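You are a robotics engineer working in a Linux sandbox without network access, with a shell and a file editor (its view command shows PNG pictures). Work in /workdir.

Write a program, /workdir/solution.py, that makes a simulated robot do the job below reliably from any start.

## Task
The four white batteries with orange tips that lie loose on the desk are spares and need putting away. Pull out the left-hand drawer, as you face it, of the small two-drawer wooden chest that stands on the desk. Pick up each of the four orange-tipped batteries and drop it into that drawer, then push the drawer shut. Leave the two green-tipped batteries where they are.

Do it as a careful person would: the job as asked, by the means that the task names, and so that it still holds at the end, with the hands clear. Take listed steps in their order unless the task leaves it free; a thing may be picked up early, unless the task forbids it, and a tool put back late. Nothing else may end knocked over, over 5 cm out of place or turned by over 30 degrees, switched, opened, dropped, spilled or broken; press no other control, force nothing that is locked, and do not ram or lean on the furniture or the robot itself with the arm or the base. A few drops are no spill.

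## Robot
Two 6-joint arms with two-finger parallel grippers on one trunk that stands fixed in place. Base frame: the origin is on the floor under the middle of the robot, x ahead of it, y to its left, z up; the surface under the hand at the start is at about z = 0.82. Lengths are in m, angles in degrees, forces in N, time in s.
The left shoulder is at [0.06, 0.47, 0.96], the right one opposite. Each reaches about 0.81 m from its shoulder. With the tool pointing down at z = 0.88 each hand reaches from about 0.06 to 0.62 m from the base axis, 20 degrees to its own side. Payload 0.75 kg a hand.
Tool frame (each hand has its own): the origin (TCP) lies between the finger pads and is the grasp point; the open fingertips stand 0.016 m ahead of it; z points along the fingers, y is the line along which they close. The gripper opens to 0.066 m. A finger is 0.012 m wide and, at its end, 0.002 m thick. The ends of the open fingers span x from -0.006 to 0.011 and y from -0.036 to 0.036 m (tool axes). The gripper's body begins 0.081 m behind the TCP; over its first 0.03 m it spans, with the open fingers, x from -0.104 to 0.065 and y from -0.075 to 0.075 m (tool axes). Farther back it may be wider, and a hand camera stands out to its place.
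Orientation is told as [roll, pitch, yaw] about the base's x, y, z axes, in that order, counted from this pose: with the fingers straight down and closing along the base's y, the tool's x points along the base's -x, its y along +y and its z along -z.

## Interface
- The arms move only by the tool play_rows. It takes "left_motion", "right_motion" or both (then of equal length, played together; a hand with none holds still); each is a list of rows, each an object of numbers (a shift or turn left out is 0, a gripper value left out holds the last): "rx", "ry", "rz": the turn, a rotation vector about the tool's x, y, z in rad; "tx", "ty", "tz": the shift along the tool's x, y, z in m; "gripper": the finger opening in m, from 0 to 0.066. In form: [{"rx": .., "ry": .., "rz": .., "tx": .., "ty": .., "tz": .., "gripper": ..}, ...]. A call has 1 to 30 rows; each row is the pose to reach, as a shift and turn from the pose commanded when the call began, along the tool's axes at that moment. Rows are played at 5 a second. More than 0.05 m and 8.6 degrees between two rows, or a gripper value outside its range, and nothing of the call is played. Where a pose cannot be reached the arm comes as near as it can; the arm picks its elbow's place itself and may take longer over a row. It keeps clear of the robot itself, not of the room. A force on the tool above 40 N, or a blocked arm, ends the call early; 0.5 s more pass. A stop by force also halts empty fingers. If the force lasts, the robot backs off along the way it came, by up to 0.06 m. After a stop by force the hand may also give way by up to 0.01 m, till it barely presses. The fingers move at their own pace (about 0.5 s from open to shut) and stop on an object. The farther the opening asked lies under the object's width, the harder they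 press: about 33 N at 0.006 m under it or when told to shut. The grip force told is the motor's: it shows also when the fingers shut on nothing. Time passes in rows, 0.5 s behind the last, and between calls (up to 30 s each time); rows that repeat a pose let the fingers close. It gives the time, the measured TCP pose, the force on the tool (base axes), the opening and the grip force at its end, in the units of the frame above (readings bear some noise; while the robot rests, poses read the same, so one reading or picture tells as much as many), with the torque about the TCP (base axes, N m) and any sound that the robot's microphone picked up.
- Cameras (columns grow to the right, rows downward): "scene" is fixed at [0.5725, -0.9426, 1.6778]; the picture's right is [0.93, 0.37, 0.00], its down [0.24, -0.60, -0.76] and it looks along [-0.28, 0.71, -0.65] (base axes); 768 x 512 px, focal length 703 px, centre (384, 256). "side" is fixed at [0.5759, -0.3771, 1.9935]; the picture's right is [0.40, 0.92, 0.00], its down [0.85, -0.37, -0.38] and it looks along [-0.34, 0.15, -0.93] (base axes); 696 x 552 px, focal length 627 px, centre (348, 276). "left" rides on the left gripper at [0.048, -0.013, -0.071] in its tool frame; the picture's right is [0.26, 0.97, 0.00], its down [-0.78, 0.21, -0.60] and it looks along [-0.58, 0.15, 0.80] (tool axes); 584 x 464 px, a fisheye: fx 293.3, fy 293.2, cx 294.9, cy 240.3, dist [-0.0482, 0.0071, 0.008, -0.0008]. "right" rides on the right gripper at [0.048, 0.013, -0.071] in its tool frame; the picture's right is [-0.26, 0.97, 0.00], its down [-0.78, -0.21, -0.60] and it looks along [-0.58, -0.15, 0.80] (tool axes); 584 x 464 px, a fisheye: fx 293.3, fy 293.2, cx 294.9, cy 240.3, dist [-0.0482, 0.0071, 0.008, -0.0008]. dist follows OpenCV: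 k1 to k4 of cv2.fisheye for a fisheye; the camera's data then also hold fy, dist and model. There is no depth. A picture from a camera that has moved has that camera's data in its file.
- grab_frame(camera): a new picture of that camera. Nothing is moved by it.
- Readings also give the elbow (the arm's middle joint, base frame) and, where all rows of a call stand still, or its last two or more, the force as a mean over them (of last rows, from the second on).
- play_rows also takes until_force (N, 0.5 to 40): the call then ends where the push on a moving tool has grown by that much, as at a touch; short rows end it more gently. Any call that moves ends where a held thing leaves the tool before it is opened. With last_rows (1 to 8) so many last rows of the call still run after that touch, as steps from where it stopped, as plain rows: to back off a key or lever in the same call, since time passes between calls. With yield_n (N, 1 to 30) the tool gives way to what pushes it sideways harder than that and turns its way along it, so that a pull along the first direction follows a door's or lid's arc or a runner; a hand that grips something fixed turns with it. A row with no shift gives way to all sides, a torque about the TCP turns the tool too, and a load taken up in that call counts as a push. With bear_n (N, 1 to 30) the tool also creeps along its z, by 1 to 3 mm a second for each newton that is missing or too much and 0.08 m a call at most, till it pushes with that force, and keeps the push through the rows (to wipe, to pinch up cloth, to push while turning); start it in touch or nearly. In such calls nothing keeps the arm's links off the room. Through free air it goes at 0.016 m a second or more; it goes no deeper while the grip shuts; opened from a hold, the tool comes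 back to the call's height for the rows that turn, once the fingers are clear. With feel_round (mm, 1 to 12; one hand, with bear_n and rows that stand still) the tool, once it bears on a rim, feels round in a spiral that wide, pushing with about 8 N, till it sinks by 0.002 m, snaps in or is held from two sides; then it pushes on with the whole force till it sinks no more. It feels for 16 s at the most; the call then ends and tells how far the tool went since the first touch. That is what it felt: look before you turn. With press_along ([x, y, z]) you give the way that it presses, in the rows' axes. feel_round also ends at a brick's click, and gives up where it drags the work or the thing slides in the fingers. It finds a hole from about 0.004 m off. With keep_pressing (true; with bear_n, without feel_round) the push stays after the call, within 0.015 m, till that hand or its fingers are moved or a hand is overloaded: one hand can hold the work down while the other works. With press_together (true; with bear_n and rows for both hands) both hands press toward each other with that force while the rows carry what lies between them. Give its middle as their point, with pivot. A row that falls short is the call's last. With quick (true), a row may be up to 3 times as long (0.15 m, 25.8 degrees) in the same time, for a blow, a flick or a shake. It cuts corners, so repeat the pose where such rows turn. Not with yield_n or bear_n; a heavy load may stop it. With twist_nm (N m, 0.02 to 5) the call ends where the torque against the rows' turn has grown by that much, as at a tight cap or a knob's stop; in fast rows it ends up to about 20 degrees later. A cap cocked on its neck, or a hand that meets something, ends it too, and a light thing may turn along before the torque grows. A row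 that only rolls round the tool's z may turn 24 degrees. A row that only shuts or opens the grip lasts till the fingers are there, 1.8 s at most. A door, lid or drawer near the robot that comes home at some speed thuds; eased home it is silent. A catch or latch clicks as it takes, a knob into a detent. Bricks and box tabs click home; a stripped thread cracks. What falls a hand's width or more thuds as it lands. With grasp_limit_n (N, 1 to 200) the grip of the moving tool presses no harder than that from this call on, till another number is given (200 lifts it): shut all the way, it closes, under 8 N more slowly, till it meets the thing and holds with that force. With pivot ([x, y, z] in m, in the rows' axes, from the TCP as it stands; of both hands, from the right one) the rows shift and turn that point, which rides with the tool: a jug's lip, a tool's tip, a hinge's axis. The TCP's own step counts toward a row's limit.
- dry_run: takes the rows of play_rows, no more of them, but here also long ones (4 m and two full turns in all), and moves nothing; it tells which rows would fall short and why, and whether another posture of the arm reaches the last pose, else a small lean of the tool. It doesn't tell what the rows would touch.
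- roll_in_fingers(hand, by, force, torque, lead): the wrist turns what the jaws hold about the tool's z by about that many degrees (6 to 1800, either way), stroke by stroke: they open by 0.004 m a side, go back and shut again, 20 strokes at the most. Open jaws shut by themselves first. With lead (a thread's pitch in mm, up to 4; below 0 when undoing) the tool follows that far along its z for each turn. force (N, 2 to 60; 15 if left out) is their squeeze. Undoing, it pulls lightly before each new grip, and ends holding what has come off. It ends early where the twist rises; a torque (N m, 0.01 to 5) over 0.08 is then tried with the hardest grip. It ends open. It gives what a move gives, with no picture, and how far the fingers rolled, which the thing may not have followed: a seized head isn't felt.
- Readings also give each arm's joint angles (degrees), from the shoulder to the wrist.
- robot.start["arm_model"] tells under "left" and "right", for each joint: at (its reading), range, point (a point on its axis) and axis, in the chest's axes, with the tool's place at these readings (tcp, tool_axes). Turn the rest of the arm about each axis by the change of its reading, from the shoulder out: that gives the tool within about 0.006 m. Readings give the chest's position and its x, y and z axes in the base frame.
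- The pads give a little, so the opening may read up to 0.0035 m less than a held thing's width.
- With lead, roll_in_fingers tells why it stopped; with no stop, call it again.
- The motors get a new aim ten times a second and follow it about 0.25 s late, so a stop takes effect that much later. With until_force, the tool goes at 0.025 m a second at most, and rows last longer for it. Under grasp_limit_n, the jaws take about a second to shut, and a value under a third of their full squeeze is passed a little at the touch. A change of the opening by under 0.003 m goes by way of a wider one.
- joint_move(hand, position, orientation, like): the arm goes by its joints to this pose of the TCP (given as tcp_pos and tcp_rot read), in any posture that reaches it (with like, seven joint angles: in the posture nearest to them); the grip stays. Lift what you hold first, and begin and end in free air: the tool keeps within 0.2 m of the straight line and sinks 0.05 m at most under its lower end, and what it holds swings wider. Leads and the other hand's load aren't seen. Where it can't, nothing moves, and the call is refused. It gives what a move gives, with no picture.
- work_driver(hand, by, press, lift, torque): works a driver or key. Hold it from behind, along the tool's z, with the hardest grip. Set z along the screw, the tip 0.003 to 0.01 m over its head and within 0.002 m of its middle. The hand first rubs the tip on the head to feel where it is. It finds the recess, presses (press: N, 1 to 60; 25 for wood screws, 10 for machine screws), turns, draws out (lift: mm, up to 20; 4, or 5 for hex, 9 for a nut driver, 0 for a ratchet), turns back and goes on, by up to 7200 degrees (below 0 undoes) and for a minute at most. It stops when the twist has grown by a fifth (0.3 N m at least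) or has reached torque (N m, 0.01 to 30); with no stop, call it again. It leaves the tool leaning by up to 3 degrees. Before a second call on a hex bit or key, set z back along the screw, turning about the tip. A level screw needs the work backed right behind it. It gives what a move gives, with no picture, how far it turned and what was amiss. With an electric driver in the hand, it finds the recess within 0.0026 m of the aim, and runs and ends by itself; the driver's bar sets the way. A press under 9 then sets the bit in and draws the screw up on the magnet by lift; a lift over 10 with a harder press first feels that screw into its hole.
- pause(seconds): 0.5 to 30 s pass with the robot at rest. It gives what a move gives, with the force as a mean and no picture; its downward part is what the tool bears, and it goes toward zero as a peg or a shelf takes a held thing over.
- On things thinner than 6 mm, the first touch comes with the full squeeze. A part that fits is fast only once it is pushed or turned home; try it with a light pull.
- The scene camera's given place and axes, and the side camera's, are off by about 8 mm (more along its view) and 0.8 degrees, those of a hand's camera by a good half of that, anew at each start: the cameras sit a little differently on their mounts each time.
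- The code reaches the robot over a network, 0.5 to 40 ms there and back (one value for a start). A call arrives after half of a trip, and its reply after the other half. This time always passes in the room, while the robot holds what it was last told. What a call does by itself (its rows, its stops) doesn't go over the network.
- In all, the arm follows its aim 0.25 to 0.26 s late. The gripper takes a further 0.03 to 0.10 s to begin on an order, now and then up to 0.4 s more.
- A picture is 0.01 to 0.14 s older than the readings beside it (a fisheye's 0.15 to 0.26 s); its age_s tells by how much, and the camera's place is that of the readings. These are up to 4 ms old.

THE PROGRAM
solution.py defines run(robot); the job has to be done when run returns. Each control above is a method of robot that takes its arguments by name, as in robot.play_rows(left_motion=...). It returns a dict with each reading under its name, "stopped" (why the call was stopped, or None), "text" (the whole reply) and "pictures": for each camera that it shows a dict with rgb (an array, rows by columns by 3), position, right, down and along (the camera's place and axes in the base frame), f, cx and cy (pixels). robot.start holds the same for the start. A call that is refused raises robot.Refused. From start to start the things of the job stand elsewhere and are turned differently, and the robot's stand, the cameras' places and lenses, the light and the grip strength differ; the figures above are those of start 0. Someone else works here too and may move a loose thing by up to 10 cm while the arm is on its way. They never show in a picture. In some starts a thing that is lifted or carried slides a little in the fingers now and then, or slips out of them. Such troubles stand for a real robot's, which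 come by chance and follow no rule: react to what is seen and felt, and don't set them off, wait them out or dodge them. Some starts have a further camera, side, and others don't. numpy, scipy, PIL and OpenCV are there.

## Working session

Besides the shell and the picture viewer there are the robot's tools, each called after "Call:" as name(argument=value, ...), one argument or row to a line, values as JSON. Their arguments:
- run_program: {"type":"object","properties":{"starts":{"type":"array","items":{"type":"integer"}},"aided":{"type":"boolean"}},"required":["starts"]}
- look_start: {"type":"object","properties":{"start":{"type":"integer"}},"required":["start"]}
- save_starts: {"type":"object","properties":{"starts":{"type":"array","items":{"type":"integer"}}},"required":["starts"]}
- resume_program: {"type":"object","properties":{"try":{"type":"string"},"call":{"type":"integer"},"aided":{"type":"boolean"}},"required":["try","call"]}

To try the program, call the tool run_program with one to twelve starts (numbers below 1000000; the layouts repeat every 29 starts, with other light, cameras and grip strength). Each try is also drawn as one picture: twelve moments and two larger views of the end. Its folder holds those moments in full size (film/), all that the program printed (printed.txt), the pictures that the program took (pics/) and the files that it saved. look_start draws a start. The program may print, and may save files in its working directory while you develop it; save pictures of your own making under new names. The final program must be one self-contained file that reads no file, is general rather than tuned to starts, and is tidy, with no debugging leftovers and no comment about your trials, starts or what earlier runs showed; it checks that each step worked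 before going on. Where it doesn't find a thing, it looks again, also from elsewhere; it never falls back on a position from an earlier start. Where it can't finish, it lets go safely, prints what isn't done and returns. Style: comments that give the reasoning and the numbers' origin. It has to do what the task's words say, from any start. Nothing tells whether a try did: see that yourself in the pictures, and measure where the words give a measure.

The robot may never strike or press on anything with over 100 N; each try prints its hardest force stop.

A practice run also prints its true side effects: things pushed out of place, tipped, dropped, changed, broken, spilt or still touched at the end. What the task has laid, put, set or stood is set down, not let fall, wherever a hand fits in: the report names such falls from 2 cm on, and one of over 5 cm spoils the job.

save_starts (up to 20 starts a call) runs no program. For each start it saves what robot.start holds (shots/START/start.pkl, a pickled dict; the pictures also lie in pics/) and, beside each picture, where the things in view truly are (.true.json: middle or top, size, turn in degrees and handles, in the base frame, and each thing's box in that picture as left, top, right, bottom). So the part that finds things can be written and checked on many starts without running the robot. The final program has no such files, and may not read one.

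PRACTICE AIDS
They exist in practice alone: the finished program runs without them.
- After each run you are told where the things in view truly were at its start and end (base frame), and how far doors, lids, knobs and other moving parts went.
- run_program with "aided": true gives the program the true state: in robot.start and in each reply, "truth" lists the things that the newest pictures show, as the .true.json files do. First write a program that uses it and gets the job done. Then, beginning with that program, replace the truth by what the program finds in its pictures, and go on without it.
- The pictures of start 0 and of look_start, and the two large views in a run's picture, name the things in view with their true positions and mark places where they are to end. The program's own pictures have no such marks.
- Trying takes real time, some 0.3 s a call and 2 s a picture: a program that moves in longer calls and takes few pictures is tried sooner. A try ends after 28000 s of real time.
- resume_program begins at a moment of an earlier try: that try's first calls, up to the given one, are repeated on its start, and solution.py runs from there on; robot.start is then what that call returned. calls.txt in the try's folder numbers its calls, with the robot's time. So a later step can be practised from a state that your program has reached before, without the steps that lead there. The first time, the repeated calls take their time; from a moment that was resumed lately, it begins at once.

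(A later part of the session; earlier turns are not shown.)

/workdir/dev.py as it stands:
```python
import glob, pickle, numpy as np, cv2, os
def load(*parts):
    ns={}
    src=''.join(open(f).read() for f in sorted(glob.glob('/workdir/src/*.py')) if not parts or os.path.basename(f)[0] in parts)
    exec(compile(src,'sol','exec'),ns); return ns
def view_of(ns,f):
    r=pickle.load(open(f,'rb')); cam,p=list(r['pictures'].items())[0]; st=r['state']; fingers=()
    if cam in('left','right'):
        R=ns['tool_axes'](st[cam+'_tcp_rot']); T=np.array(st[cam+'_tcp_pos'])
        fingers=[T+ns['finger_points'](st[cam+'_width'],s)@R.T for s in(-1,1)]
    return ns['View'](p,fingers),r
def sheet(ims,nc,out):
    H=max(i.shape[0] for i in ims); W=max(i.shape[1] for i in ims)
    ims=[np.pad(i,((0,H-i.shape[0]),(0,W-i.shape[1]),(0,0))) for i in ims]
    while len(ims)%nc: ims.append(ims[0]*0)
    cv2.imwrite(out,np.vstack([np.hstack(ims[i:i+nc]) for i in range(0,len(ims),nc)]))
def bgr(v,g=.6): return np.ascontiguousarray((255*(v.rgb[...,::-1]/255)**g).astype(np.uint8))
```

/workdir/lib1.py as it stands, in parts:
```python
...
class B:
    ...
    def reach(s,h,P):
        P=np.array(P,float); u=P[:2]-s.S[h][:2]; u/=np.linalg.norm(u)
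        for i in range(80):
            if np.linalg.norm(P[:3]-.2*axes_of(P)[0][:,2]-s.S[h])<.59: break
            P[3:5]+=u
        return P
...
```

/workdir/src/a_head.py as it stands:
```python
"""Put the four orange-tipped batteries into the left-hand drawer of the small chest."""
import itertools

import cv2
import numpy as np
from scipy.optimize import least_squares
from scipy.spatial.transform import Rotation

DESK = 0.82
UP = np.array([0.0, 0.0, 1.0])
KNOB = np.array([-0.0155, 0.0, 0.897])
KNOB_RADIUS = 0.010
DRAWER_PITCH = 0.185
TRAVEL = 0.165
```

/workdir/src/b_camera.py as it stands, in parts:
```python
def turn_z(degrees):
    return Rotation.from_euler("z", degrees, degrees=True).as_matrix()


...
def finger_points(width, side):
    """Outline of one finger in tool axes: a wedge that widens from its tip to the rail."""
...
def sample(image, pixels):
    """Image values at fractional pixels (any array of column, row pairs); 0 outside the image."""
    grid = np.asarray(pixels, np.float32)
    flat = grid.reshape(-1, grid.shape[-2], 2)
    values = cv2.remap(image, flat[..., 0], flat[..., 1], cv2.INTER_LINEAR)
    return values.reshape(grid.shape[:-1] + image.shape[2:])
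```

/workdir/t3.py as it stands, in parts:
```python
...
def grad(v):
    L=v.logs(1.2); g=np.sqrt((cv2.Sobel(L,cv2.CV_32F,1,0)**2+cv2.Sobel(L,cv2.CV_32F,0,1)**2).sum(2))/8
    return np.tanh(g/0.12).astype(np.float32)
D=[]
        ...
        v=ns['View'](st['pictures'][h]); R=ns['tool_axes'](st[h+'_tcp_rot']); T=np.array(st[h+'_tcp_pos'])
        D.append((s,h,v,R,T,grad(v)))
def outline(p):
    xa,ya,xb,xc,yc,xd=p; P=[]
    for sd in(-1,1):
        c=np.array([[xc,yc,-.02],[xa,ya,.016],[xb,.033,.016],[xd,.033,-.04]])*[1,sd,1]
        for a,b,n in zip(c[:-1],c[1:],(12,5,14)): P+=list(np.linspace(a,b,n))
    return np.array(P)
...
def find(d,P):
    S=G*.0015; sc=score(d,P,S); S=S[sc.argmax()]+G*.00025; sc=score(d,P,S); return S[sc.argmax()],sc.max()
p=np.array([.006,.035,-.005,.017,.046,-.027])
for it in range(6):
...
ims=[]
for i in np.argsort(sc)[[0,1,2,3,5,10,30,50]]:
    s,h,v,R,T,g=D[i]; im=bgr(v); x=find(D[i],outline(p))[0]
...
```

View /workdir/tmp/m.png

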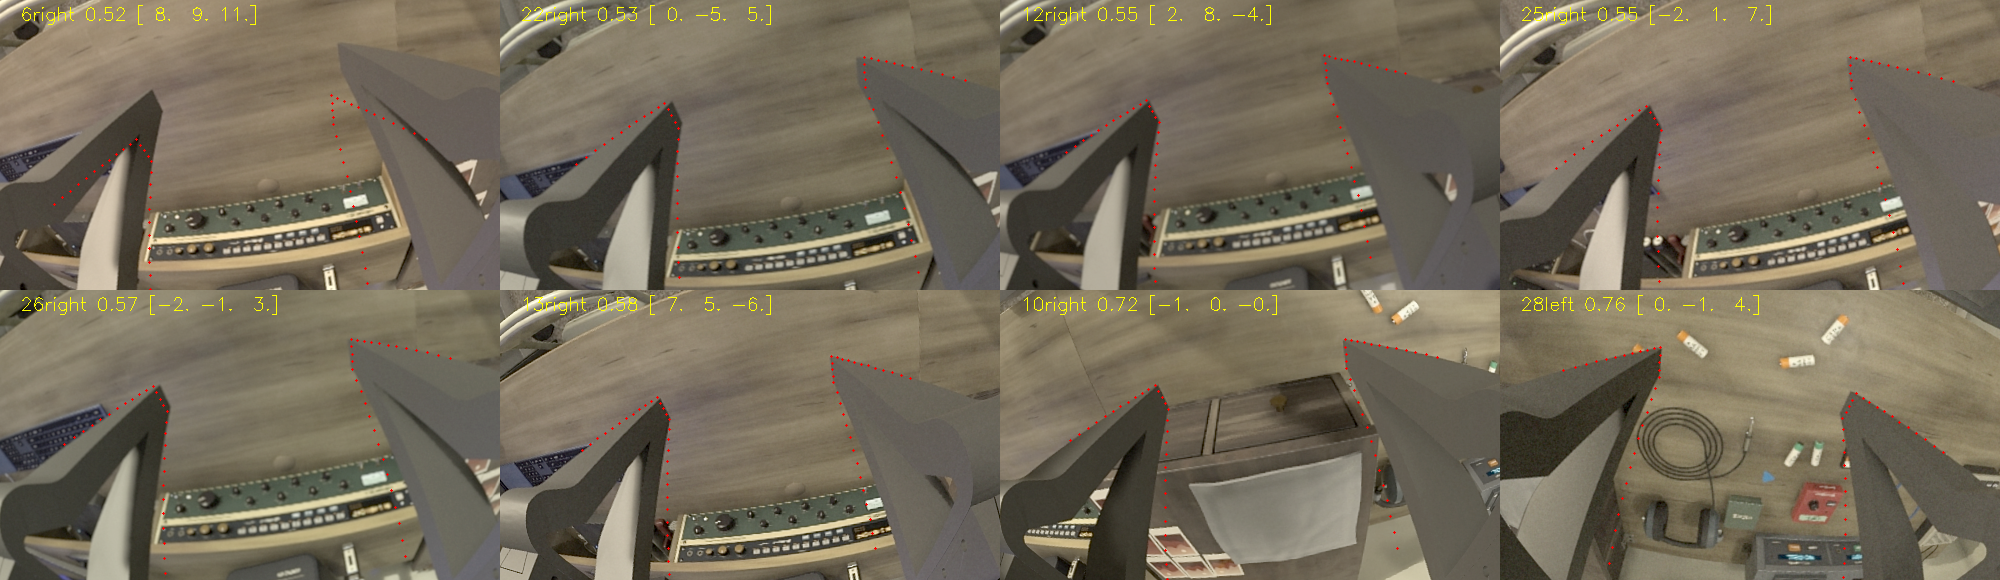

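```bash
cd /workdir && python - <<'E'
import re
s=open('t3.py').read()
s=s.replace("D.append((s,h,v,R,T,grad(v)))","""g=[grad(v)]+[grad(view_of(ns,f)[0]) for f in sorted(glob.glob(f'runs/008_start{s}/*_{h}.pkl'))[:3]]
        D.append((s,h,v,R,T,np.mean(g,0)))""").replace("p=np.array([.006,.035,-.005,.017,.046,-.027])","p=np.array([.007,.034,-.004,.016,.047,-.018])").replace("[[0,1,2,3,5,10,30,50]]","[[0,1,3,30]]")
s+="""
for d,x,c in zip(D,S,sc):
    if d[0] in (1,2,6,7,11,14,24,28):
        v=d[2]; one=find(d[:5]+(grad(v),),outline(p)); print(d[0],d[1],np.round(x*1e3,1),round(c,2),'single',np.round(one[0]*1e3,1))
"""
open('t3.py','w').write(s)
E
python t3.py
```

```text
0 [  7.  34.  -4.  16.  47. -18.] mean [-1.5 -0.9  2.2] sd [3.3 3.5 4.5] score [0.58 0.63 0.74 0.79]
1 [  8.9  33.6  -2.5  17.   47.4 -15.3] mean [-0.3 -0.5  2.2] sd [3.4 3.2 4.3] score [0.62 0.67 0.78 0.84]
2 [  9.3  32.8  -2.2  16.9  48.4 -14.5] mean [ 0.  -0.5  2.1] sd [3.4 3.1 4.1] score [0.64 0.69 0.81 0.86]
3 [  9.3  32.5  -2.   16.6  48.9 -14. ] mean [-0.1 -0.3  2.3] sd [3.3 3.1 4.4] score [0.64 0.71 0.84 0.88]
4 [  9.4  32.4  -1.7  16.6  49.2 -13.5] mean [ 0.  -0.3  2. ] sd [3.3 3.1 4.4] score [0.64 0.71 0.84 0.89]
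5 [  9.3  32.4  -1.6  16.6  49.1 -13.2] mean [ 0.2 -0.3  1.7] sd [3.3 3.  4.4] score [0.62 0.7  0.85 0.89]
[  9.1  32.4  -1.7  16.4  49.  -13.2]
left [-0.5  0.1  2.6]
right [ 0.1 -0.6  1.3]
1 left [ 1.6 -3.5  0.5] 0.87 single [ 1.5 -3.5  0.5]
1 right [-1.9 -5.2 -0.5] 0.86 single [-2.  -5.  -0.5]
2 left [ 4.8  2.5 -1.8] 0.9 single [ 4.8  2.5 -1.5]
2 right [ 1.1 -7.   1.8] 0.83 single [ 1.5 -6.5  0.5]
6 left [ 6.3  0.8 -7.2] 0.83 single [ 6.2  0.8 -7.3]
6 right [-3.2  1.2 -0.5] 0.78 single [-2.8  1.5 -1. ]
7 left [-2.4  6.2  6.2] 0.86 single [-2.   6.   5.5]
7 right [ 1.6 -2.5 -3.8] 0.78 single [ 1.8 -2.5 -3.8]
11 left [ 2.1 -1.2  1.8] 0.88 single [ 2.  -1.2  1.8]
11 right [ 2.8  5.2 -6.2] 0.8 single [ 3.   5.5 -6.5]
14 left [-1.2 -5.  -1.5] 0.89 single [-1.  -5.  -1.8]
14 right [ 0.8 -2.8 10.8] 0.82 single [ 1.  -2.5 10.2]
24 left [-0.2 -1.8  3.8] 0.91 single [-0.2 -1.8  3.8]
24 right [-2.2  2.8  7.8] 0.82 single [-2.   2.8  7. ]
28 left [ 0.8 -0.2  3.8] 0.88 single [ 0.8 -0.2  4.2]
28 right [ 1.3 -1.8  3.8] 0.78 single [ 1.2 -1.5  3.8]
```

View /workdir/tmp/m.png

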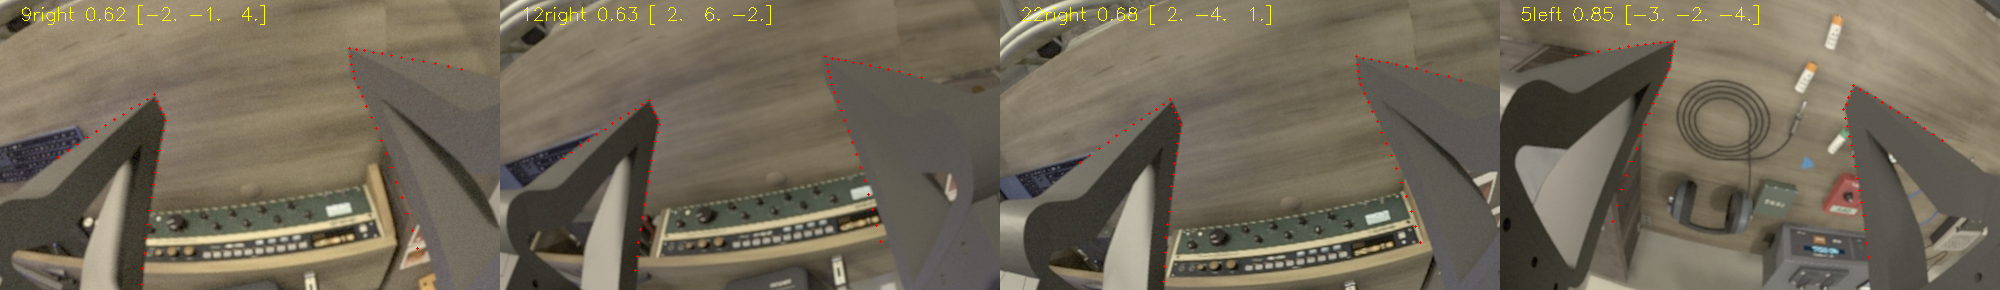

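```bash
cd /workdir && cat >> src/b_camera.py <<'E'


def edge_strength(view):
    logs = view.logs(1.2)
    slope = np.hypot(cv2.Sobel(logs, -1, 1, 0), cv2.Sobel(logs, -1, 0, 1))
    return np.tanh(np.linalg.norm(slope, axis=2))


def mount_error(view, edges, tcp, axes):
    """How far a hand camera sits from its stated place (tool axes), from where it sees the wide-open fingers."""
    corners = np.array([[0.0165, 0.049, -0.020], [0.009, 0.0325, 0.016], [-0.0017, 0.033, 0.016], [-0.013, 0.033, -0.040]])
    outline = np.vstack([np.linspace(a, b, n) for a, b, n in zip(corners, corners[1:], (12, 5, 14))])
    outline = np.vstack([outline, outline * [1, -1, 1]])
    error = np.zeros(3)
    for step in (0.0015, 0.0003):
        trials = error + step * np.array(list(itertools.product(range(-9, 10), repeat=3)))
        error = trials[sample(edges, view.pixels(tcp + (outline - trials[:, None]) @ axes.T)).mean(axis=1).argmax()]
    return error


class Plan:
    """A view redrawn from straight above, true for things at one height. Columns run along x and rows along y."""

    STEP = 0.002

    def __init__(self, view, middle, radius, height):
        steps = np.arange(-radius, radius, self.STEP)
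        self.corner = np.asarray(middle[:2]) - radius
        x, y = np.meshgrid(middle[0] + steps, middle[1] + steps)
        self.points = np.stack([x, y, np.full_like(x, height)], axis=-1)
        pixels = view.pixels(self.points)
        rays = self.points - view.place
        # Beyond 70 degrees from the vertical, a small tilt of the camera misplaces things too much.
        steep = -rays[..., 2] > 0.34 * np.linalg.norm(rays, axis=2)
        self.valid = (sample(view.valid, pixels) * steep).astype(np.uint8)
        pixels_per_step = self.STEP * view.lens["f"] / np.linalg.norm(np.r_[middle[:2], height] - view.place)
        self.logs = sample(view.logs(max(0.5, 0.4 * pixels_per_step)), pixels)

    def at(self, image, xy):
        return sample(image, (xy - self.corner) / self.STEP)
E
cat > src/d_cells.py <<'E'


def patch(along, across):
    return np.array(list(itertools.product(np.linspace(*along, 4), np.linspace(*across, 4)))) / 1000


# Patches on and round a battery, in mm from its middle, cap first: five stations along it, the desk to either side
# of each (16 mm out, since a slanted view widens the 14 mm body to over 20 mm), and the desk beyond both ends.
STATIONS = ((15, 23), (4, 10), (-5, 2), (-14, -7), (-23, -16))
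PATCHES = np.array([patch(along, across) for across in ((-5, 5), (14, 18), (-18, -14)) for along in STATIONS]
                   + [patch(along, (-5, 5)) for along in ((33, 37), (-37, -33))])


def orangeness(logs):
    return np.minimum(logs[..., 0] - logs[..., 1], logs[..., 1] - logs[..., 2])


def cell_evidence(plan, poses):
    """For poses (x, y, heading): by how much the cap is more orange, and the body whiter, than the desk beside."""
    c, s = np.cos(poses[:, 2, None]), np.sin(poses[:, 2, None])
    u, v = PATCHES.reshape(-1, 2).T
    xy = poses[:, None, :2] + np.stack([c * u - s * v, s * u + c * v], axis=-1)
    colour = plan.at(plan.logs, xy).reshape(len(poses), len(PATCHES), -1, 3).mean(axis=2)
    seen = plan.at(plan.valid, xy)[:, :len(STATIONS) * PATCHES.shape[1]].mean(axis=1)
    cap, body = colour[:, 0], colour[:, 1:5]
    beside = (colour[:, 6:10] + colour[:, 11:15]) / 2
    white = body.mean(axis=1)
    orange = orangeness(cap - white)
    return dict(
        seen=seen,
        orange=orange,
        alone=orange - orangeness(colour[:, [5, 10, 15]] - white[:, None]).max(axis=1),
        pale=(body - beside)[..., 2],
        end=(white - colour[:, 16])[:, 2],
        even=(cap - white)[:, 0],
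        grey=((beside.mean(axis=1) - white) @ [0.5, 0.5, -1]),
        lower=(white[:, None] - colour[:, 5:15]).reshape(-1, 2, 5, 3)[..., 2].mean(axis=2).min(axis=1))


def cells_in(view, middle, radius, height=DESK + 0.007, log=None):
    plan = Plan(view, middle, radius, height)
    if not plan.valid.any():
        return []
    orange = cv2.GaussianBlur(orangeness(plan.logs - np.median(plan.logs[plan.valid > 0], axis=0)), (0, 0), 1.5)
    spots = cv2.morphologyEx(orange, cv2.MORPH_TOPHAT, np.ones((15, 15), np.uint8)) * plan.valid
    rows, columns = np.nonzero((spots > 0.1) & (spots == cv2.dilate(spots, np.ones((9, 9), np.uint8))))
    headings = np.radians(np.arange(0, 360, 6))
    nudges = np.array(list(itertools.product(range(-3, 4), repeat=3))) * [0.0012, 0.0012, 0.035]

    def best_of(poses):
        e = cell_evidence(plan, poses)
        pick = (e["pale"].mean(axis=1) + 0.5 * e["pale"].min(axis=1) + e["orange"]).argmax()
        return poses[pick], {name: value[pick] for name, value in e.items()}

    cells = []
    for index in np.argsort(-spots[rows, columns])[:60]:
        cap = plan.points[rows[index], columns[index], :2]
        pose, e = best_of(np.c_[cap - 0.019 * np.c_[np.cos(headings), np.sin(headings)], headings])
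        if e["pale"].min() < 0.05:
            continue
        pose, e = best_of(pose + nudges)
        if log is not None: log.append((pose, e))
    return cells
E
cat > t4.py <<'E'
from dev import *
import json,time
ns=load('a','b','d')
def truth(s):
    t=json.load(open(glob.glob(f'shots/{s}/pics/*scene.true.json')[0]))
    T={}
    for f in glob.glob(f'shots/{s}/pics/*.true.json'):
        t=json.load(open(f)); t=t if isinstance(t,list) else t['things']
        for x in t:
            if 'orange-tipped' in x['name']: T[tuple(x['centre'])]=x
    return list(T.values())
R=[]
def one(tag,v,cells):
    log=[]; t=time.time(); ns['cells_in'](v,np.array([.38,.05]),.5,log=log)
    C=np.array([c['centre'][:2] for c in cells]); used=set()
    for pose,e in log:
        d=np.linalg.norm(C-pose[:2],axis=1); dy=np.array([(np.degrees(pose[2])-c['yaw'])%180-90 for c in cells])
        ok=(d<.075)&(abs(dy)<22); i=np.where(ok,d,9).argmin()
        R.append((tag,bool(ok.any()),pose,e,C[i],dy[i]))
for s in range(29):
    st=pickle.load(open(f'shots/{s}/start.pkl','rb')); cells=truth(s)
    for cam,p in st['pictures'].items():
        fg=()
        if cam in('left','right'):
            A=ns['tool_axes'](st[cam+'_tcp_rot']); fg=[np.array(st[cam+'_tcp_pos'])+ns['finger_points'](.066,k)@A.T for k in(-1,1)]
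        one(f'{s}_{cam}',ns['View'](p,fg),cells)
    for f in sorted(glob.glob(f'runs/008_start{s}/*.pkl')):
        one(f'{s}_'+f.split('/')[-1][4:-4],view_of(ns,f)[0],cells)
pickle.dump(R,open('tmp/R.pkl','wb'))
E
time python t4.py; cat > t5.py <<'E'
import pickle,numpy as np
R=pickle.load(open('/workdir/tmp/R.pkl','rb'))
def F(e): return [e['seen'],e['orange'],e['alone'],e['pale'].min(),e['pale'].mean(),e['end'],e['even'],e['grey'],e['lower']]
X=np.array([F(r[3]) for r in R]); y=np.array([r[1] for r in R]); fixed=np.array([r[0].endswith(('scene','side')) for r in R])
np.set_printoptions(precision=2,suppress=True,linewidth=150)
print('seen orange alone palemin palemean end even grey lower')
for nm,m in(('pos fixed',y&fixed),('pos hand',y&~fixed&(X[:,0]>.95)),('neg',~y)):
    print(nm,m.sum()); print(np.percentile(X[m],[0,2,10,50,90,98,100],axis=0))
E
python t5.py
```

```text
seen orange alone palemin palemean end even grey lower
pos fixed 265
[[ 1.   -0.01 -0.04  0.12  0.34 -0.16 -2.   -0.22 -0.18]
 [ 1.    0.08 -0.    0.62  0.71  0.56 -0.83  0.1   0.52]
 [ 1.    0.35  0.23  0.76  0.81  0.7  -0.19  0.13  0.72]
 [ 1.    0.41  0.32  0.91  0.96  0.88 -0.1   0.18  0.85]
 [ 1.    0.44  0.36  1.09  1.14  1.22 -0.04  0.23  1.02]
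 [ 1.    0.46  0.37  1.2   1.27  1.54 -0.01  0.25  1.14]
 [ 1.    0.47  0.39  2.07  2.11  2.51  0.06  0.27  1.37]]
pos hand 278
[[ 0.96 -0.03 -0.03  0.11  0.13 -0.71 -2.15 -0.22 -0.19]
 [ 1.    0.09  0.02  0.43  0.55  0.31 -0.71  0.05  0.06]
 [ 1.    0.32  0.22  0.61  0.69  0.59 -0.21  0.11  0.56]
 [ 1.    0.41  0.32  0.86  0.91  0.85 -0.05  0.18  0.84]
 [ 1.    0.45  0.36  1.05  1.08  1.16  0.    0.22  1.01]
 [ 1.    0.48  0.39  1.17  1.26  1.4   0.07  0.24  1.09]
 [ 1.    0.5   0.4   2.39  2.64  3.29  0.22  0.25  1.3 ]]
neg 2393
[[ 0.   -0.4  -0.44 -0.04  0.08 -1.79 -3.55 -0.5  -0.98]
 [ 0.21 -0.09 -0.17  0.08  0.15 -0.67 -1.63 -0.28 -0.27]
 [ 0.96 -0.01 -0.05  0.17  0.29 -0.28 -1.06 -0.2  -0.11]
 [ 1.    0.06  0.01  0.61  0.86  0.12 -0.49  0.02  0.21]
 [ 1.    0.18  0.1   2.06  2.22  1.42  0.07  0.19  0.81]
 [ 1.    0.35  0.26  2.47  2.69  3.85  0.48  0.34  1.14]
 [ 1.    0.58  0.49  3.08  3.15  4.89  1.03  0.64  2.52]]
real	0m27.007s
user	0m25.812s
sys	0m1.632s
```

```bash
cd /workdir && cat >> t5.py <<'E'
ok=(X[:,0]>.9)&(X[:,1]>.2)&(X[:,2]>.1)&(X[:,3]>.2)&(X[:,5]>.1)&(X[:,6]>-.5)&(X[:,7]>0.03)&(X[:,8]>.3)
print('accepted pos',(ok&y).sum(),'of',y.sum(),'false',(ok&~y).sum())
for r,x,o in zip(R,X,ok):
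    if o and not r[1]: print('FP',r[0],r[2].round(2),x)
n=0
for r,x,o in zip(R,X,ok):
    if not o and r[1] and x[1]>.15: print('FN',r[0],(r[2][:2]-r[4]).round(3),x)
for nm,m in(('fixed',fixed),('hand',~fixed)):
    E=np.array([np.r_[(r[2][:2]-r[4])*1e3,r[5]] for r,k in zip(R,m&ok&y) if k]); print(nm,len(E),E.std(0),abs(E).max(0))
E
python t5.py | tail -n +26
```

```text
accepted pos 519 of 575 false 19
FP 2_side [0.52 0.49 1.29] [1.   0.26 0.1  0.59 0.72 0.66 0.55 0.12 0.47]
FP 2_side [0.82 0.43 4.26] [ 1.    0.33  0.1   0.58  0.81  0.48 -0.09  0.26  0.75]
FP 2_high_left [0.54 0.44 1.26] [1.   0.31 0.11 0.59 0.71 0.59 0.63 0.14 0.52]
FP 2_high_left [0.57 0.44 4.29] [ 1.    0.31  0.11  0.71  0.96  0.92 -0.49  0.35  0.66]
FP 3_side [0.79 0.46 4.29] [1.   0.33 0.28 0.36 0.58 0.29 0.21 0.15 0.39]
FP 4_scene [0.47 0.44 5.45] [1.   0.35 0.31 0.53 0.84 0.9  0.3  0.06 0.53]
FP 7_low180_right [0.37 0.05 3.46] [1.   0.32 0.22 0.6  0.84 0.49 0.02 0.13 0.69]
FP 9_side [0.5  0.44 1.22] [1.   0.28 0.14 0.58 0.72 0.5  0.66 0.15 0.32]
FP 10_scene [0.79 0.3  2.06] [1.   0.51 0.37 2.01 2.32 0.33 0.74 0.15 0.42]
FP 10_left [0.48 0.46 5.03] [ 1.    0.24  0.1   0.28  0.45  0.14 -0.08  0.12  0.34]
FP 11_scene [0.52 0.47 2.2 ] [ 1.    0.32  0.26  0.56  0.83  0.94 -0.49  0.18  0.74]
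FP 11_open_scene [0.52 0.47 2.2 ] [ 1.    0.32  0.25  0.55  0.83  0.96 -0.49  0.18  0.74]
FP 13_scene [0.55 0.5  2.2 ] [ 1.    0.34  0.13  0.55  0.88  1.18 -0.04  0.2   0.69]
FP 14_high_left [0.44 0.38 1.36] [1.   0.26 0.19 0.54 0.69 0.54 0.69 0.19 0.4 ]
FP 14_high_left [0.46 0.36 1.99] [ 1.    0.26  0.13  0.88  1.08  1.25 -0.49  0.36  0.86]
FP 17_scene [0.79 0.46 4.19] [1.   0.52 0.1  0.59 0.92 0.36 0.26 0.22 0.88]
FP 20_scene [0.5  0.46 2.72] [1.   0.44 0.28 0.6  0.84 1.07 0.22 0.07 0.47]
FP 25_scene [0.55 0.46 2.2 ] [ 1.    0.35  0.22  0.58  0.9   0.94 -0.32  0.19  0.82]
FP 28_over90_right [0.5  0.35 2.09] [ 1.    0.21  0.11  0.71  0.91  0.66 -0.39  0.24  0.82]
FN 1_vert2_right [-0.    0.03] [ 0.1   0.41  0.32  1.    1.13  1.33 -0.02  0.11  1.  ]
FN 1_vert_left [-0.04  0.01] [ 0.72  0.45  0.35  0.97  1.04  2.8  -0.09  0.2   0.94]
FN 1_low180_right [0.01 0.02] [ 0.85  0.46  0.27  0.72  0.89  0.53 -0.58  0.19  0.7 ]
FN 1_low180_right [ 0.04 -0.06] [ 0.59  0.35  0.04  0.35  0.64 -0.04 -1.08  0.26  0.81]
FN 2_high_right [-0.01  0.05] [0.2  0.36 0.26 0.94 1.04 3.33 0.09 0.12 0.97]
FN 2_vert_right [-0.01  0.03] [0.45 0.44 0.35 1.03 1.54 4.82 0.25 0.11 0.76]
FN 2_over180_right [-0.03  0.02] [ 0.78  0.33  0.23  0.87  0.9   1.18 -0.02  0.19  0.83]
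FN 6_low180_right [ 0.02 -0.02] [ 0.86  0.32  0.14  0.77  0.81  0.68 -0.12  0.2   0.78]
FN 7_right [ 0.01 -0.02] [ 0.9   0.4   0.33  0.88  0.9   0.76 -0.14  0.15  0.81]
FN 7_vert_right [-0.01 -0.03] [ 0.84  0.21  0.14  0.44  0.63  0.57 -0.32  0.12  0.63]
FN 7_high_left [-0.01 -0.01] [0.61 0.45 0.37 0.93 1.09 0.75 0.2  0.16 0.87]
FN 7_vert_left [ 0. -0.] [ 0.8   0.25  0.15  1.47  1.59  1.01 -0.53  0.21  1.07]
FN 7_back_right [ 0.   -0.02] [ 0.1   0.31 -0.03  1.06  1.27  0.32 -0.14  0.23  1.06]
FN 7_low180_right [ 0.01 -0.07] [ 1.    0.2   0.15  0.26  0.6   0.42 -0.22  0.1   0.54]
FN 11_vert_right [-0.01  0.  ] [ 0.76  0.39  0.28  1.04  1.05  1.24 -0.02  0.23  0.98]
FN 11_vert2_right [-0. -0.] [ 0.89  0.48  0.27  1.08  1.18  0.84 -0.11  0.2   1.05]
FN 11_high_left [ 0.02 -0.04] [ 0.75  0.4   0.32  0.85  0.92  1.85 -0.09  0.2   0.77]
FN 14_vert_right [ 0.   -0.01] [ 0.03  0.3   0.12  0.76  0.85  1.08 -0.29  0.12  0.74]
FN 14_high_left [-0.03 -0.01] [ 1.    0.39  0.34  2.39  2.64  0.54  0.08 -0.1   0.52]
FN 14_back_right [0.02 0.04] [ 1.    0.5   0.1   0.47  0.52  0.63 -0.23  0.09  0.09]
FN 15_left [-0.    0.01] [ 0.09  0.41  0.31  1.11  1.26  0.93 -0.05  0.19  0.96]
FN 19_right [ 0.03 -0.03] [ 0.45  0.4   0.31  0.95  0.98  0.85 -0.05  0.16  0.91]
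FN 24_left [-0.02  0.01] [ 0.15  0.4   0.14  0.99  1.08  1.07 -0.35  0.24  0.91]
FN 24_near_right [ 0.   -0.03] [0.88 0.35 0.27 0.89 1.   4.49 0.13 0.18 0.46]
FN 25_left [0.   0.01] [ 0.72  0.44  0.35  0.88  0.98  0.86 -0.1   0.21  0.93]
FN 28_survey_left [-0.04 -0.  ] [ 1.    0.27  0.27  1.93  2.1   0.18  0.22 -0.22  0.03]
FN 28_over180_right [ 0.01 -0.06] [ 0.84  0.31  0.19  0.74  1.1   0.84 -0.05  0.28  0.89]
fixed 253 [10.09 11.75  2.84] [30.29 36.65  9.98]
hand 266 [12.93 20.58  3.98] [38.95 64.27 19.99]
```

```bash
cd /workdir && python - <<'E'
s=open('src/d_cells.py').read()
s=s.replace("        seen=seen,\n","        seen=seen, around=colour[:, 5:] - white[:, None],\n")
open('src/d_cells.py','w').write(s)
E
python t4.py; cat > t5.py <<'E'
import pickle,numpy as np
R=pickle.load(open('/workdir/tmp/R.pkl','rb'))
def F(e):
    a=e['around']; yel=a@[.5,.5,-1]; red=a@[1,-1,0]; l=a[:,:2].mean(1)
    wood=(yel>.06)&(yel<.55)&(red<.3)&(l<-.25)&(l>-1.3)
    return [e['seen'],e['orange'],e['alone'],e['pale'].min(),e['pale'].mean(),e['end'],e['even'],e['grey'],e['lower'],wood.sum()]
X=np.array([F(r[3]) for r in R]); y=np.array([r[1] for r in R]); fixed=np.array([r[0].endswith(('scene','side')) for r in R])
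np.set_printoptions(precision=2,suppress=True,linewidth=150)
ok=(X[:,0]>.9)&(X[:,1]>.2)&(X[:,2]>.1)&(X[:,3]>.2)&(X[:,5]>.1)&(X[:,6]>-.5)&(X[:,7]>0.03)&(X[:,8]>.3)
print(np.bincount(X[ok&y,9].astype(int),minlength=13)); print(np.bincount(X[ok&~y,9].astype(int),minlength=13))
for r,x,o in zip(R,X,ok):
    if o and not r[1] and x[9]>4: print('FP',r[0],r[2].round(2),x)
    if o and r[1] and x[9]<8: print('lowTP',r[0],r[2].round(2),x)
print(np.percentile(X[ok&y&(X[:,9]>7)],[0,1,5,50,95,99,100],axis=0))
E
python t5.py
```

```text
[  0   0   0   0   1   0   2   2   5   4   6  24 475]
[1 4 1 4 0 1 0 3 1 2 0 2 0]
FP 2_high_left [0.57 0.44 4.29] [ 1.    0.31  0.11  0.71  0.96  0.92 -0.49  0.35  0.66  9.  ]
lowTP 6_over90_right [ 0.43 -0.02  0.98] [1.   0.35 0.31 0.28 0.54 0.93 0.   0.1  0.5  6.  ]
FP 7_low180_right [0.37 0.05 3.46] [ 1.    0.32  0.22  0.6   0.84  0.49  0.02  0.13  0.69 11.  ]
FP 11_scene [0.52 0.47 2.2 ] [ 1.    0.32  0.26  0.56  0.83  0.94 -0.49  0.18  0.74  7.  ]
lowTP 11_back_right [ 0.4  -0.03  1.57] [ 1.    0.39  0.23  0.52  0.81  0.94 -0.02  0.15  0.46  6.  ]
FP 11_open_scene [0.52 0.47 2.2 ] [ 1.    0.32  0.25  0.55  0.83  0.96 -0.49  0.18  0.74  7.  ]
FP 13_scene [0.55 0.5  2.2 ] [ 1.    0.34  0.13  0.55  0.88  1.18 -0.04  0.2   0.69  7.  ]
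FP 14_high_left [0.46 0.36 1.99] [ 1.    0.26  0.13  0.88  1.08  1.25 -0.49  0.36  0.86  9.  ]
lowTP 14_over180_right [ 0.32 -0.05  2.51] [1.   0.28 0.25 0.44 0.57 1.15 0.22 0.11 0.35 4.  ]
FP 20_scene [0.5  0.46 2.72] [1.   0.44 0.28 0.6  0.84 1.07 0.22 0.07 0.47 5.  ]
FP 25_scene [0.55 0.46 2.2 ] [ 1.    0.35  0.22  0.58  0.9   0.94 -0.32  0.19  0.82  8.  ]
lowTP 27_right [ 0.21 -0.12  1.5 ] [ 1.    0.42  0.3   1.09  1.2   0.95 -0.05  0.13  1.07  7.  ]
lowTP 27_side [ 0.2  -0.14  1.43] [ 1.    0.44  0.32  1.75  1.77  0.9  -0.08  0.19  1.17  7.  ]
FP 28_over90_right [0.5  0.35 2.09] [ 1.    0.21  0.11  0.71  0.91  0.66 -0.39  0.24  0.82 11.  ]
[[ 0.91  0.23  0.12  0.42  0.52  0.43 -0.32  0.07  0.42  8.  ]
 [ 1.    0.29  0.17  0.52  0.58  0.53 -0.28  0.1   0.51  9.  ]
 [ 1.    0.33  0.22  0.64  0.69  0.61 -0.21  0.12  0.58 11.  ]
 [ 1.    0.41  0.32  0.89  0.93  0.87 -0.07  0.18  0.85 12.  ]
 [ 1.    0.45  0.37  1.11  1.16  1.31  0.    0.23  1.05 12.  ]
 [ 1.    0.48  0.39  1.2   1.29  1.93  0.06  0.25  1.14 12.  ]
 [ 1.    0.49  0.4   1.5   1.63  3.29  0.09  0.27  1.34 12.  ]]
```

```bash
cd /workdir && cat > src/d_cells.py <<'E'


def patch(along, across):
    return np.array(list(itertools.product(np.linspace(*along, 4), np.linspace(*across, 4)))) / 1000


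# Patches on and round a battery, in mm from its middle, cap first: five stations along it, the desk to either side
# of each (16 mm out, since a slanted view widens the 14 mm body to over 20 mm), and the desk beyond both ends.
STATIONS = ((15, 23), (4, 10), (-5, 2), (-14, -7), (-23, -16))
PATCHES = np.array([patch(along, across) for across in ((-5, 5), (14, 18), (-18, -14)) for along in STATIONS]
                   + [patch(along, (-5, 5)) for along in ((33, 37), (-37, -33))])


def orangeness(logs):
    return np.minimum(logs[..., 0] - logs[..., 1], logs[..., 1] - logs[..., 2])


def yellowness(logs):
    return (logs[..., 0] + logs[..., 1]) / 2 - logs[..., 2]


def orange_spots(plan, least):
    """Places of cap-sized orange spots, strongest first."""
    if not plan.valid.any():
        return []
    orange = cv2.GaussianBlur(orangeness(plan.logs - np.median(plan.logs[plan.valid > 0], axis=0)), (0, 0), 1.5)
    spots = cv2.morphologyEx(orange, cv2.MORPH_TOPHAT, np.ones((15, 15), np.uint8)) * plan.valid
    peaks = (spots > least) & (spots == cv2.dilate(spots, np.ones((7, 7), np.uint8)))
    return plan.points[peaks][np.argsort(-spots[peaks]), :2]


def best_match(plan, poses):
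    """Of the poses (x, y, heading), the one most like a battery, and whether it passes for an orange-tipped one.

    All tests compare patches with the white body, so they hold in shade and under a colour cast.
    """
    cos, sin = np.cos(np.radians(poses[:, 2:])), np.sin(np.radians(poses[:, 2:]))
    u, v = PATCHES.reshape(-1, 2).T
    xy = poses[:, None, :2] + np.stack([cos * u - sin * v, sin * u + cos * v], axis=-1)
    colours = plan.at(plan.logs, xy).reshape(len(poses), len(PATCHES), -1, 3).mean(axis=2)
    colours -= colours[:, 1:5].mean(axis=1, keepdims=True)
    # White stands out from wood most in the blue channel.
    paler = (colours[:, 1:5] - (colours[:, 6:10] + colours[:, 11:15]) / 2)[..., 2]
    pick = (paler.mean(axis=1) + paler.min(axis=1) / 2 + orangeness(colours[:, 0])).argmax()
    cap, around = colours[pick, 0], colours[pick, 5:]
    shade = around[:, :2].mean(axis=1)
    wood = (yellowness(around) > 0.06) & (yellowness(around) < 0.55) & (shade < -0.25) & (shade > -1.3)
    in_view = plan.at(plan.valid, xy)[pick, :len(STATIONS) * PATCHES.shape[1]].mean() > 0.9
    # A cap is about 0.4 more orange than the body and as bright in red; the body is about 0.9 paler than the desk.
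    # The limits are half of that or less. Orange and white that run on sideways, as on a label, are turned down.
    capped = orangeness(cap) > max(0.22, orangeness(around[[0, 5, 10]]).max() + 0.14) and -0.4 < cap[0] < 0.3
    slim = paler[pick].min() > 0.25 and max(around[:5, 2].mean(), around[5:10, 2].mean(), around[11, 2]) < -0.25
    return poses[pick], in_view and capped and slim and wood.sum() >= 6


def cells_in(view, middle, radius):
    """The orange-tipped batteries that lie on the desk round a place, as (x, y, heading of the cap)."""
    plan = Plan(view, middle, radius, CELL_HEIGHT)
    headings = np.arange(0, 360, 6)
    to_middle = -0.019 * np.c_[np.cos(np.radians(headings)), np.sin(np.radians(headings))]
    nudges = np.array(list(itertools.product(range(-3, 4), repeat=3))) * [0.0012, 0.0012, 2]
    cells = []
    for cap in orange_spots(plan, 0.1)[:60]:
        rough, _ = best_match(plan, np.c_[cap + to_middle, headings])
        cell, passes = best_match(plan, rough + nudges)
        if passes and all(distance(cell, other) > 0.012 for other in cells):
            cells.append(cell)
    return cells
E
cat >> src/a_head.py <<'E'
CELL_HEIGHT = DESK + 0.007
WIDE = 0.066


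def distance(a, b):
    return float(np.hypot(a[0] - b[0], a[1] - b[1]))


def wrapped(degrees):
    return (degrees + 180) % 360 - 180


def direction(degrees):
    return np.array([np.cos(np.radians(degrees)), np.sin(np.radians(degrees))])


def heading(vector):
    return np.degrees(np.arctan2(vector[..., 1], vector[..., 0]))
E
cat > src/e_plan.py <<'E'


def axes_of(poses):
    """Tool axes for poses (x, y, z, lean towards x, lean towards y, yaw): yawed about the vertical, then leaned."""
    poses = np.atleast_2d(poses)
    lean = Rotation.from_rotvec(np.c_[poses[:, 4], -poses[:, 3], np.zeros(len(poses))], degrees=True)
    return (lean * Rotation.from_euler("z", poses[:, 5:], degrees=True)).as_matrix() @ np.diag([-1.0, 1.0, -1.0])


def pose_of(tcp, axes):
    z = axes[:, 2]
    lean = direction(heading(z)) * np.degrees(np.arccos(np.clip(-z[2], -1, 1)))
    closing = axes_of(np.r_[tcp, lean, 0])[0].T @ axes[:, 1]
    return np.r_[tcp, lean, np.degrees(np.arctan2(closing[0], closing[1]))]


def backed(poses, length):
    """Poses drawn back along the fingers."""
    poses = np.array(poses, float)
    poses[..., :3] -= length * axes_of(poses)[:, :, 2].reshape(poses[..., :3].shape)
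    return poses


def at_height(pose, z):
    return np.r_[pose[:2], z, pose[3:]]


def box_edges(low, high):
    grid = np.array(list(itertools.product(*(np.linspace(a, b, int((b - a) / 0.02) + 2) for a, b in zip(low, high)))))
    return grid[(np.isclose(grid, low) | np.isclose(grid, high)).sum(axis=1) >= 2]


# The gripper's body in tool axes: the rail, the bracket behind it, the camera and the wrist.
BODY = np.vstack([box_edges((-0.02, -0.075, -0.097), (0.02, 0.075, -0.072)),
                  box_edges((-0.112, -0.023, -0.133), (-0.02, 0.023, -0.091)),
                  box_edges((0.02, -0.026, -0.093), (0.065, 0.026, -0.070)),
                  box_edges((-0.035, -0.03, -0.22), (0.03, 0.03, -0.097))])


class Chest:
    """Where the chest stands (its left knob when shut, and its heading) and how far that drawer is out."""

    def __init__(self, knob, yaw):
        self.yaw = yaw
        self.origin = np.r_[knob[:2] - KNOB[0] * direction(yaw), 0]
        self.out = 0.0

    def point(self, x, y, z=0.0):
        return self.origin + turn_z(self.yaw) @ [x, y, z]

    def local(self, points):
        return (points - self.origin) @ turn_z(self.yaw)

    def room(self, points, out):
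        """Distance of points from the carcass, the knobs and a drawer that is so far out."""
        boxes = np.array([((0, -0.288, DESK), (0.46, 0.103, 0.986)),
                          ((-0.02, -0.195, 0.887), (0, -0.175, 0.907)),
                          ((-out - 0.02, -0.01, 0.887), (-out, 0.01, 0.907)),
                          ((-out, -0.084, DESK), (0.015 - out, 0.084, 0.959)),
                          ((-out, -0.0665, DESK), (0, 0.0665, RIM))])
        local = self.local(points)[..., None, :]
        return np.linalg.norm(np.maximum(np.maximum(boxes[:, 0] - local, local - boxes[:, 1]), 0), axis=-1).min(axis=-1)


def posture(shoulder, poses):
    """For each pose: whether the arm reaches it well inside its joints' ranges, and points along its forearm."""
    axes = axes_of(poses)
    wrist = poses[:, :3] - HAND_LENGTH * axes[:, :, 2] - shoulder
    span, level = np.linalg.norm(wrist, axis=1), np.linalg.norm(wrist[:, :2], axis=1)
    rise = np.arctan2(wrist[:, 2], level) + np.arccos(np.minimum(span / (2 * LINK), 1))
    elbow = LINK * np.c_[wrist[:, :2] / level[:, None] * np.cos(rise)[:, None], np.sin(rise)]
    bend = np.degrees(np.arccos(np.clip(((wrist - elbow) * axes[:, :, 2]).sum(axis=1) / LINK, -1, 1)))
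    twist = wrapped(poses[:, 5] - heading(wrist))
    fine = (span < REACH) & (bend > 20) & (bend < 115) & (abs(twist) < 155)
    return fine, shoulder + elbow[:, None] + (wrist - elbow)[:, None] * np.linspace(0, 1, 7)[:, None]


def plan_grasp(shoulder, cell, chest, out, opening=0.05):
    """The best pose to grip (or lay down) a battery in, its merit and its room from the chest; None if out of reach.

    Leaning along the battery keeps both fingertips on the desk, so it may go far; leaning across lifts one of them.
    """
    along, across = direction(cell[2]), direction(cell[2] + 90)
    flip, pitch, side = np.array(list(itertools.product((0, 180), range(-36, 37, 6), range(-12, 13, 6)))).T
    poses = np.c_[np.tile([cell[0], cell[1], TOUCH], (len(flip), 1)),
                  np.outer(pitch, along) + np.outer(side, across), cell[2] + flip]
    hand = np.vstack([BODY, finger_points(opening, 1), finger_points(opening, -1)])
    fine, room = np.ones(len(poses), bool), np.ones(len(poses))
    for stage in (backed(poses, HOVER), poses):
        reached, forearm = posture(shoulder, stage)
        fine &= reached
        points = stage[fine, None, :3] + hand @ axes_of(stage).transpose(0, 2, 1)[fine]
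        room[fine] = np.min([room[fine], chest.room(points, out).min(axis=1),
                             chest.room(forearm[fine], out).min(axis=1) - 0.04], axis=0)
        # The body stays 5 cm over the desk, above flat things that lie about.
        fine[fine] = points[:, :len(BODY), 2].min(axis=1) > DESK + 0.05
        if not fine.any():
            return None
    merit = np.where(fine, 1000 * np.minimum(room, 0.05) - 0.3 * abs(pitch) - 0.6 * abs(side), -np.inf)
    pick = merit.argmax()
    return poses[pick], merit[pick], room[pick]
E
cat >> src/a_head.py <<'E'
RIM = 0.943
LINK = 0.303
HAND_LENGTH = 0.2
REACH = 0.59
TOUCH = DESK + 0.016
HOVER = 0.045
E
cat > t6.py <<'E'
from dev import *
import json,time
ns=load('a','b','d','e')
st=pickle.load(open('shots/0/start.pkl','rb')); print(st['arm_model']['right']['range'])
def truth(s):
    T={}
    for f in glob.glob(f'shots/{s}/pics/*.true.json'):
        t=json.load(open(f)); t=t if isinstance(t,list) else t['things']
        for x in t:
            if 'orange-tipped' in x['name']: T[tuple(x['centre'])]=x
            if x['name']=='battery drawer': K=np.array(x['handles'][0])
    return K,list(T.values())
SH={'L':np.array([.06,.47,.96]),'R':np.array([.06,-.47,.96])}
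rows=[]; t=time.time()
for s in range(29):
    K,cells=truth(s); ch=ns['Chest'](K,0)
    for c in cells:
        cell=np.r_[c['centre'][:2],c['yaw']+90]; r=[]
        for out in(.165,0):
            for h in 'RL':
                p=ns['plan_grasp'](SH[h],cell,ch,out); r+=[-1,-99] if p is None else [p[2]*1e3,p[1]]
        rows.append([s,*(ch.local(np.r_[cell[:2],0])[:2]*1e3),cell[2],*r])
A=np.array(rows); np.set_printoptions(precision=0,suppress=True,linewidth=150); print((time.time()-t)/464)
for th in(20,25,30,35,40):
    R=A[:,4]>th; L=A[:,6]>th; print(th,'right',R.sum(),'relay',(~R&L).sum(),'premove',(~R&~L).sum(),'max/start',np.bincount(A[~R&~L,0].astype(int)).max(),'shut fails',((A[:,8]<=th)&(A[:,10]<=th)).sum())
print(A[(A[:,4]<35)&(A[:,6]<35)])
for K in ([.452,-.073],[.502,-.073],[.502,-.123],[.452,-.273]):
    ch=ns['Chest'](np.array(K),0); print(K,'rows x -0.26..-0.06; cols y 0.10..0.30; right merit/room')
    for x in np.arange(-.26,-.05,.04):
        line=''
        for y in np.arange(.10,.31,.025):
            p=ch.point(x,y); cell=np.r_[p[:2],ns['heading'](p-SH['R'])]; g=ns['plan_grasp'](SH['R'],cell,ch,.165); l=ns['plan_grasp'](SH['L'],cell,ch,.165)
            line+='    -    ' if g is None or l is None else ' %3d/%3d '%(min(g[1],l[1]),min(g[2],l[2])*1e3)
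        print('%.2f'%x,line)
E
python t6.py
```

```text
[[-175.0, 175.0], [-104.0, 70.0], [0.0, 0.0], [2.0, 178.0], [-175.0, 175.0], [-105.0, 126.0], [-175.0, 175.0]]
0.012132691925969618
20 right 47 relay 57 premove 12 max/start 2 shut fails 2
25 right 46 relay 56 premove 14 max/start 2 shut fails 3
30 right 43 relay 57 premove 16 max/start 2 shut fails 3
35 right 40 relay 56 premove 20 max/start 2 shut fails 3
40 right 39 relay 54 premove 23 max/start 2 shut fails 4
[[   5. -143.  115.  -45.    0.    0.    0.    0.   78.   50.   54.   48.]
 [   6.  -43.  158.  241.    9.    2.   22.   15.    9.    2.   22.   15.]
 [   7. -100.  163.   -4.    0.  -11.   35.   27.   55.   39.   53.   48.]
 [   8.  -79.  161.  176.   27.   21.   35.   28.   50.   44.   50.   44.]
 [  12. -221.  125.  164.   34.   27.   34.   27.  154.   50.  154.   50.]
 [  13.  -95.  145.  -69.    0.   -5.   27.   16.   51.   43.   51.   43.]
 [  14. -148.  130.  -44.    9.    2.    9.    2.   51.   50.   51.   50.]
 [  15. -163.  159.  111.   13.    4.   13.    2.   95.   48.   99.   50.]
 [  15. -113.  121.  260.    0.   -2.   17.    7.   48.   44.   48.   44.]
 [  16. -206.  120.  257.   15.    8.   15.    8.  129.   50.  129.   50.]
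 [  16. -124.  133.  179.    0.    0.    7.   -2.   60.   50.   68.   48.]
 [  18. -167.  133.  196.    0.    0.    0.    0.  100.   50.  100.   50.]
 [  19. -138.  119.  165.    0.    0.    0.    0.   73.   50.   73.   50.]
 [  19.  -33.  164.  139.   -1.  -99.   10.   -1.   -1.  -99.   10.   -1.]
 [  20. -106.  118.  227.    0.    0.   13.    2.   53.   45.   48.   44.]
 [  21.  -85.  134.  -74.   19.   10.   20.   13.   48.   39.   51.   39.]
 [  23.  -77.  152.  -66.   34.   25.   27.   20.   48.   39.   45.   32.]
 [  25.  -41.  131.  162.    0.  -11.   10.   -3.   17.    6.   18.   11.]
 [  25. -104.  133.  228.    0.   -2.   29.   18.   51.   45.   52.   43.]
 [  26. -198.  126.   64.    0.    0.   11.    4.  122.   50.  122.   50.]]
[0.452, -0.073] rows x -0.26..-0.06; cols y 0.10..0.30; right merit/room
-0.26   30/ 37   37/ 44   42/ 48   48/ 50   46/ 61   44/ 72   42/ 84     -        -    
-0.22    0/  0    0/  7   13/ 22   37/ 46   44/ 48   39/ 46     -        -        -    
-0.18    0/  0    1/  1   11/ 12   19/ 27   29/ 42   36/ 47     -        -        -    
-0.14    0/  0   -1/  0   -3/  0   -5/  7    0/ 11     -        -        -        -    
-0.10   -1/  0   -3/  0   -5/  0   -7/  0     -        -        -        -        -    
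-0.06   -3/  0   -3/  0   -5/  0     -        -        -        -        -        -    
[0.502, -0.073] rows x -0.26..-0.06; cols y 0.10..0.30; right merit/room
-0.26   30/ 43   37/ 45   41/ 49   42/ 55   44/ 54   42/ 65     -        -        -    
-0.22    0/  0    2/ 10   11/ 20   27/ 37   37/ 53   39/ 53     -        -        -    
-0.18    0/  0   -1/  0   -1/  5    6/ 11   10/ 20     -        -        -        -    
-0.14   -1/  0   -3/  0   -5/  0   -7/  0     -        -        -        -        -    
-0.10   -3/  0   -5/  0   -7/  0     -        -        -        -        -        -    
-0.06   -5/  0   -7/  0     -        -        -        -        -        -        -    
[0.502, -0.123] rows x -0.26..-0.06; cols y 0.10..0.30; right merit/room
-0.26   31/ 44   38/ 45   42/ 52   50/ 55   48/ 69   46/ 81   44/ 93   42/106     -    
-0.22    0/  0    3/ 10   22/ 31   42/ 48   48/ 55   46/ 68   44/ 80   42/ 93     -    
-0.18    0/  0    0/  0   16/ 16   29/ 38   39/ 46   44/ 51   42/ 64     -        -    
-0.14   -1/  0    0/  0   -1/  0    7/ 18   22/ 35   27/ 38     -        -        -    
-0.10   -5/  0   -1/  0   -3/  0   -5/  0    2/  9     -        -        -        -    
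-0.06  -12/  0   -3/  0   -5/  0   -2/  8     -        -        -        -        -    
[0.452, -0.273] rows x -0.26..-0.06; cols y 0.10..0.30; right merit/room
-0.26   20/ 33   34/ 45   42/ 51   48/ 55   50/ 77   50/102   50/127   50/150   50/166 
-0.22     -       7/ 18   29/ 42   46/ 53   50/ 65   50/ 91   50/111   50/132   50/144 
-0.18     -        -      22/ 33   42/ 51   48/ 52   50/ 75   50/ 98   50/122   50/124 
-0.14     -        -      16/ 28   39/ 48   44/ 53   48/ 72   50/ 96   50/105   50/104 
-0.10     -        -        -      37/ 47   41/ 57   44/ 80   48/ 91   50/ 89   48/ 93 
-0.06     -        -        -        -        -      42/ 60   44/ 78   48/ 81   46/ 82 
```

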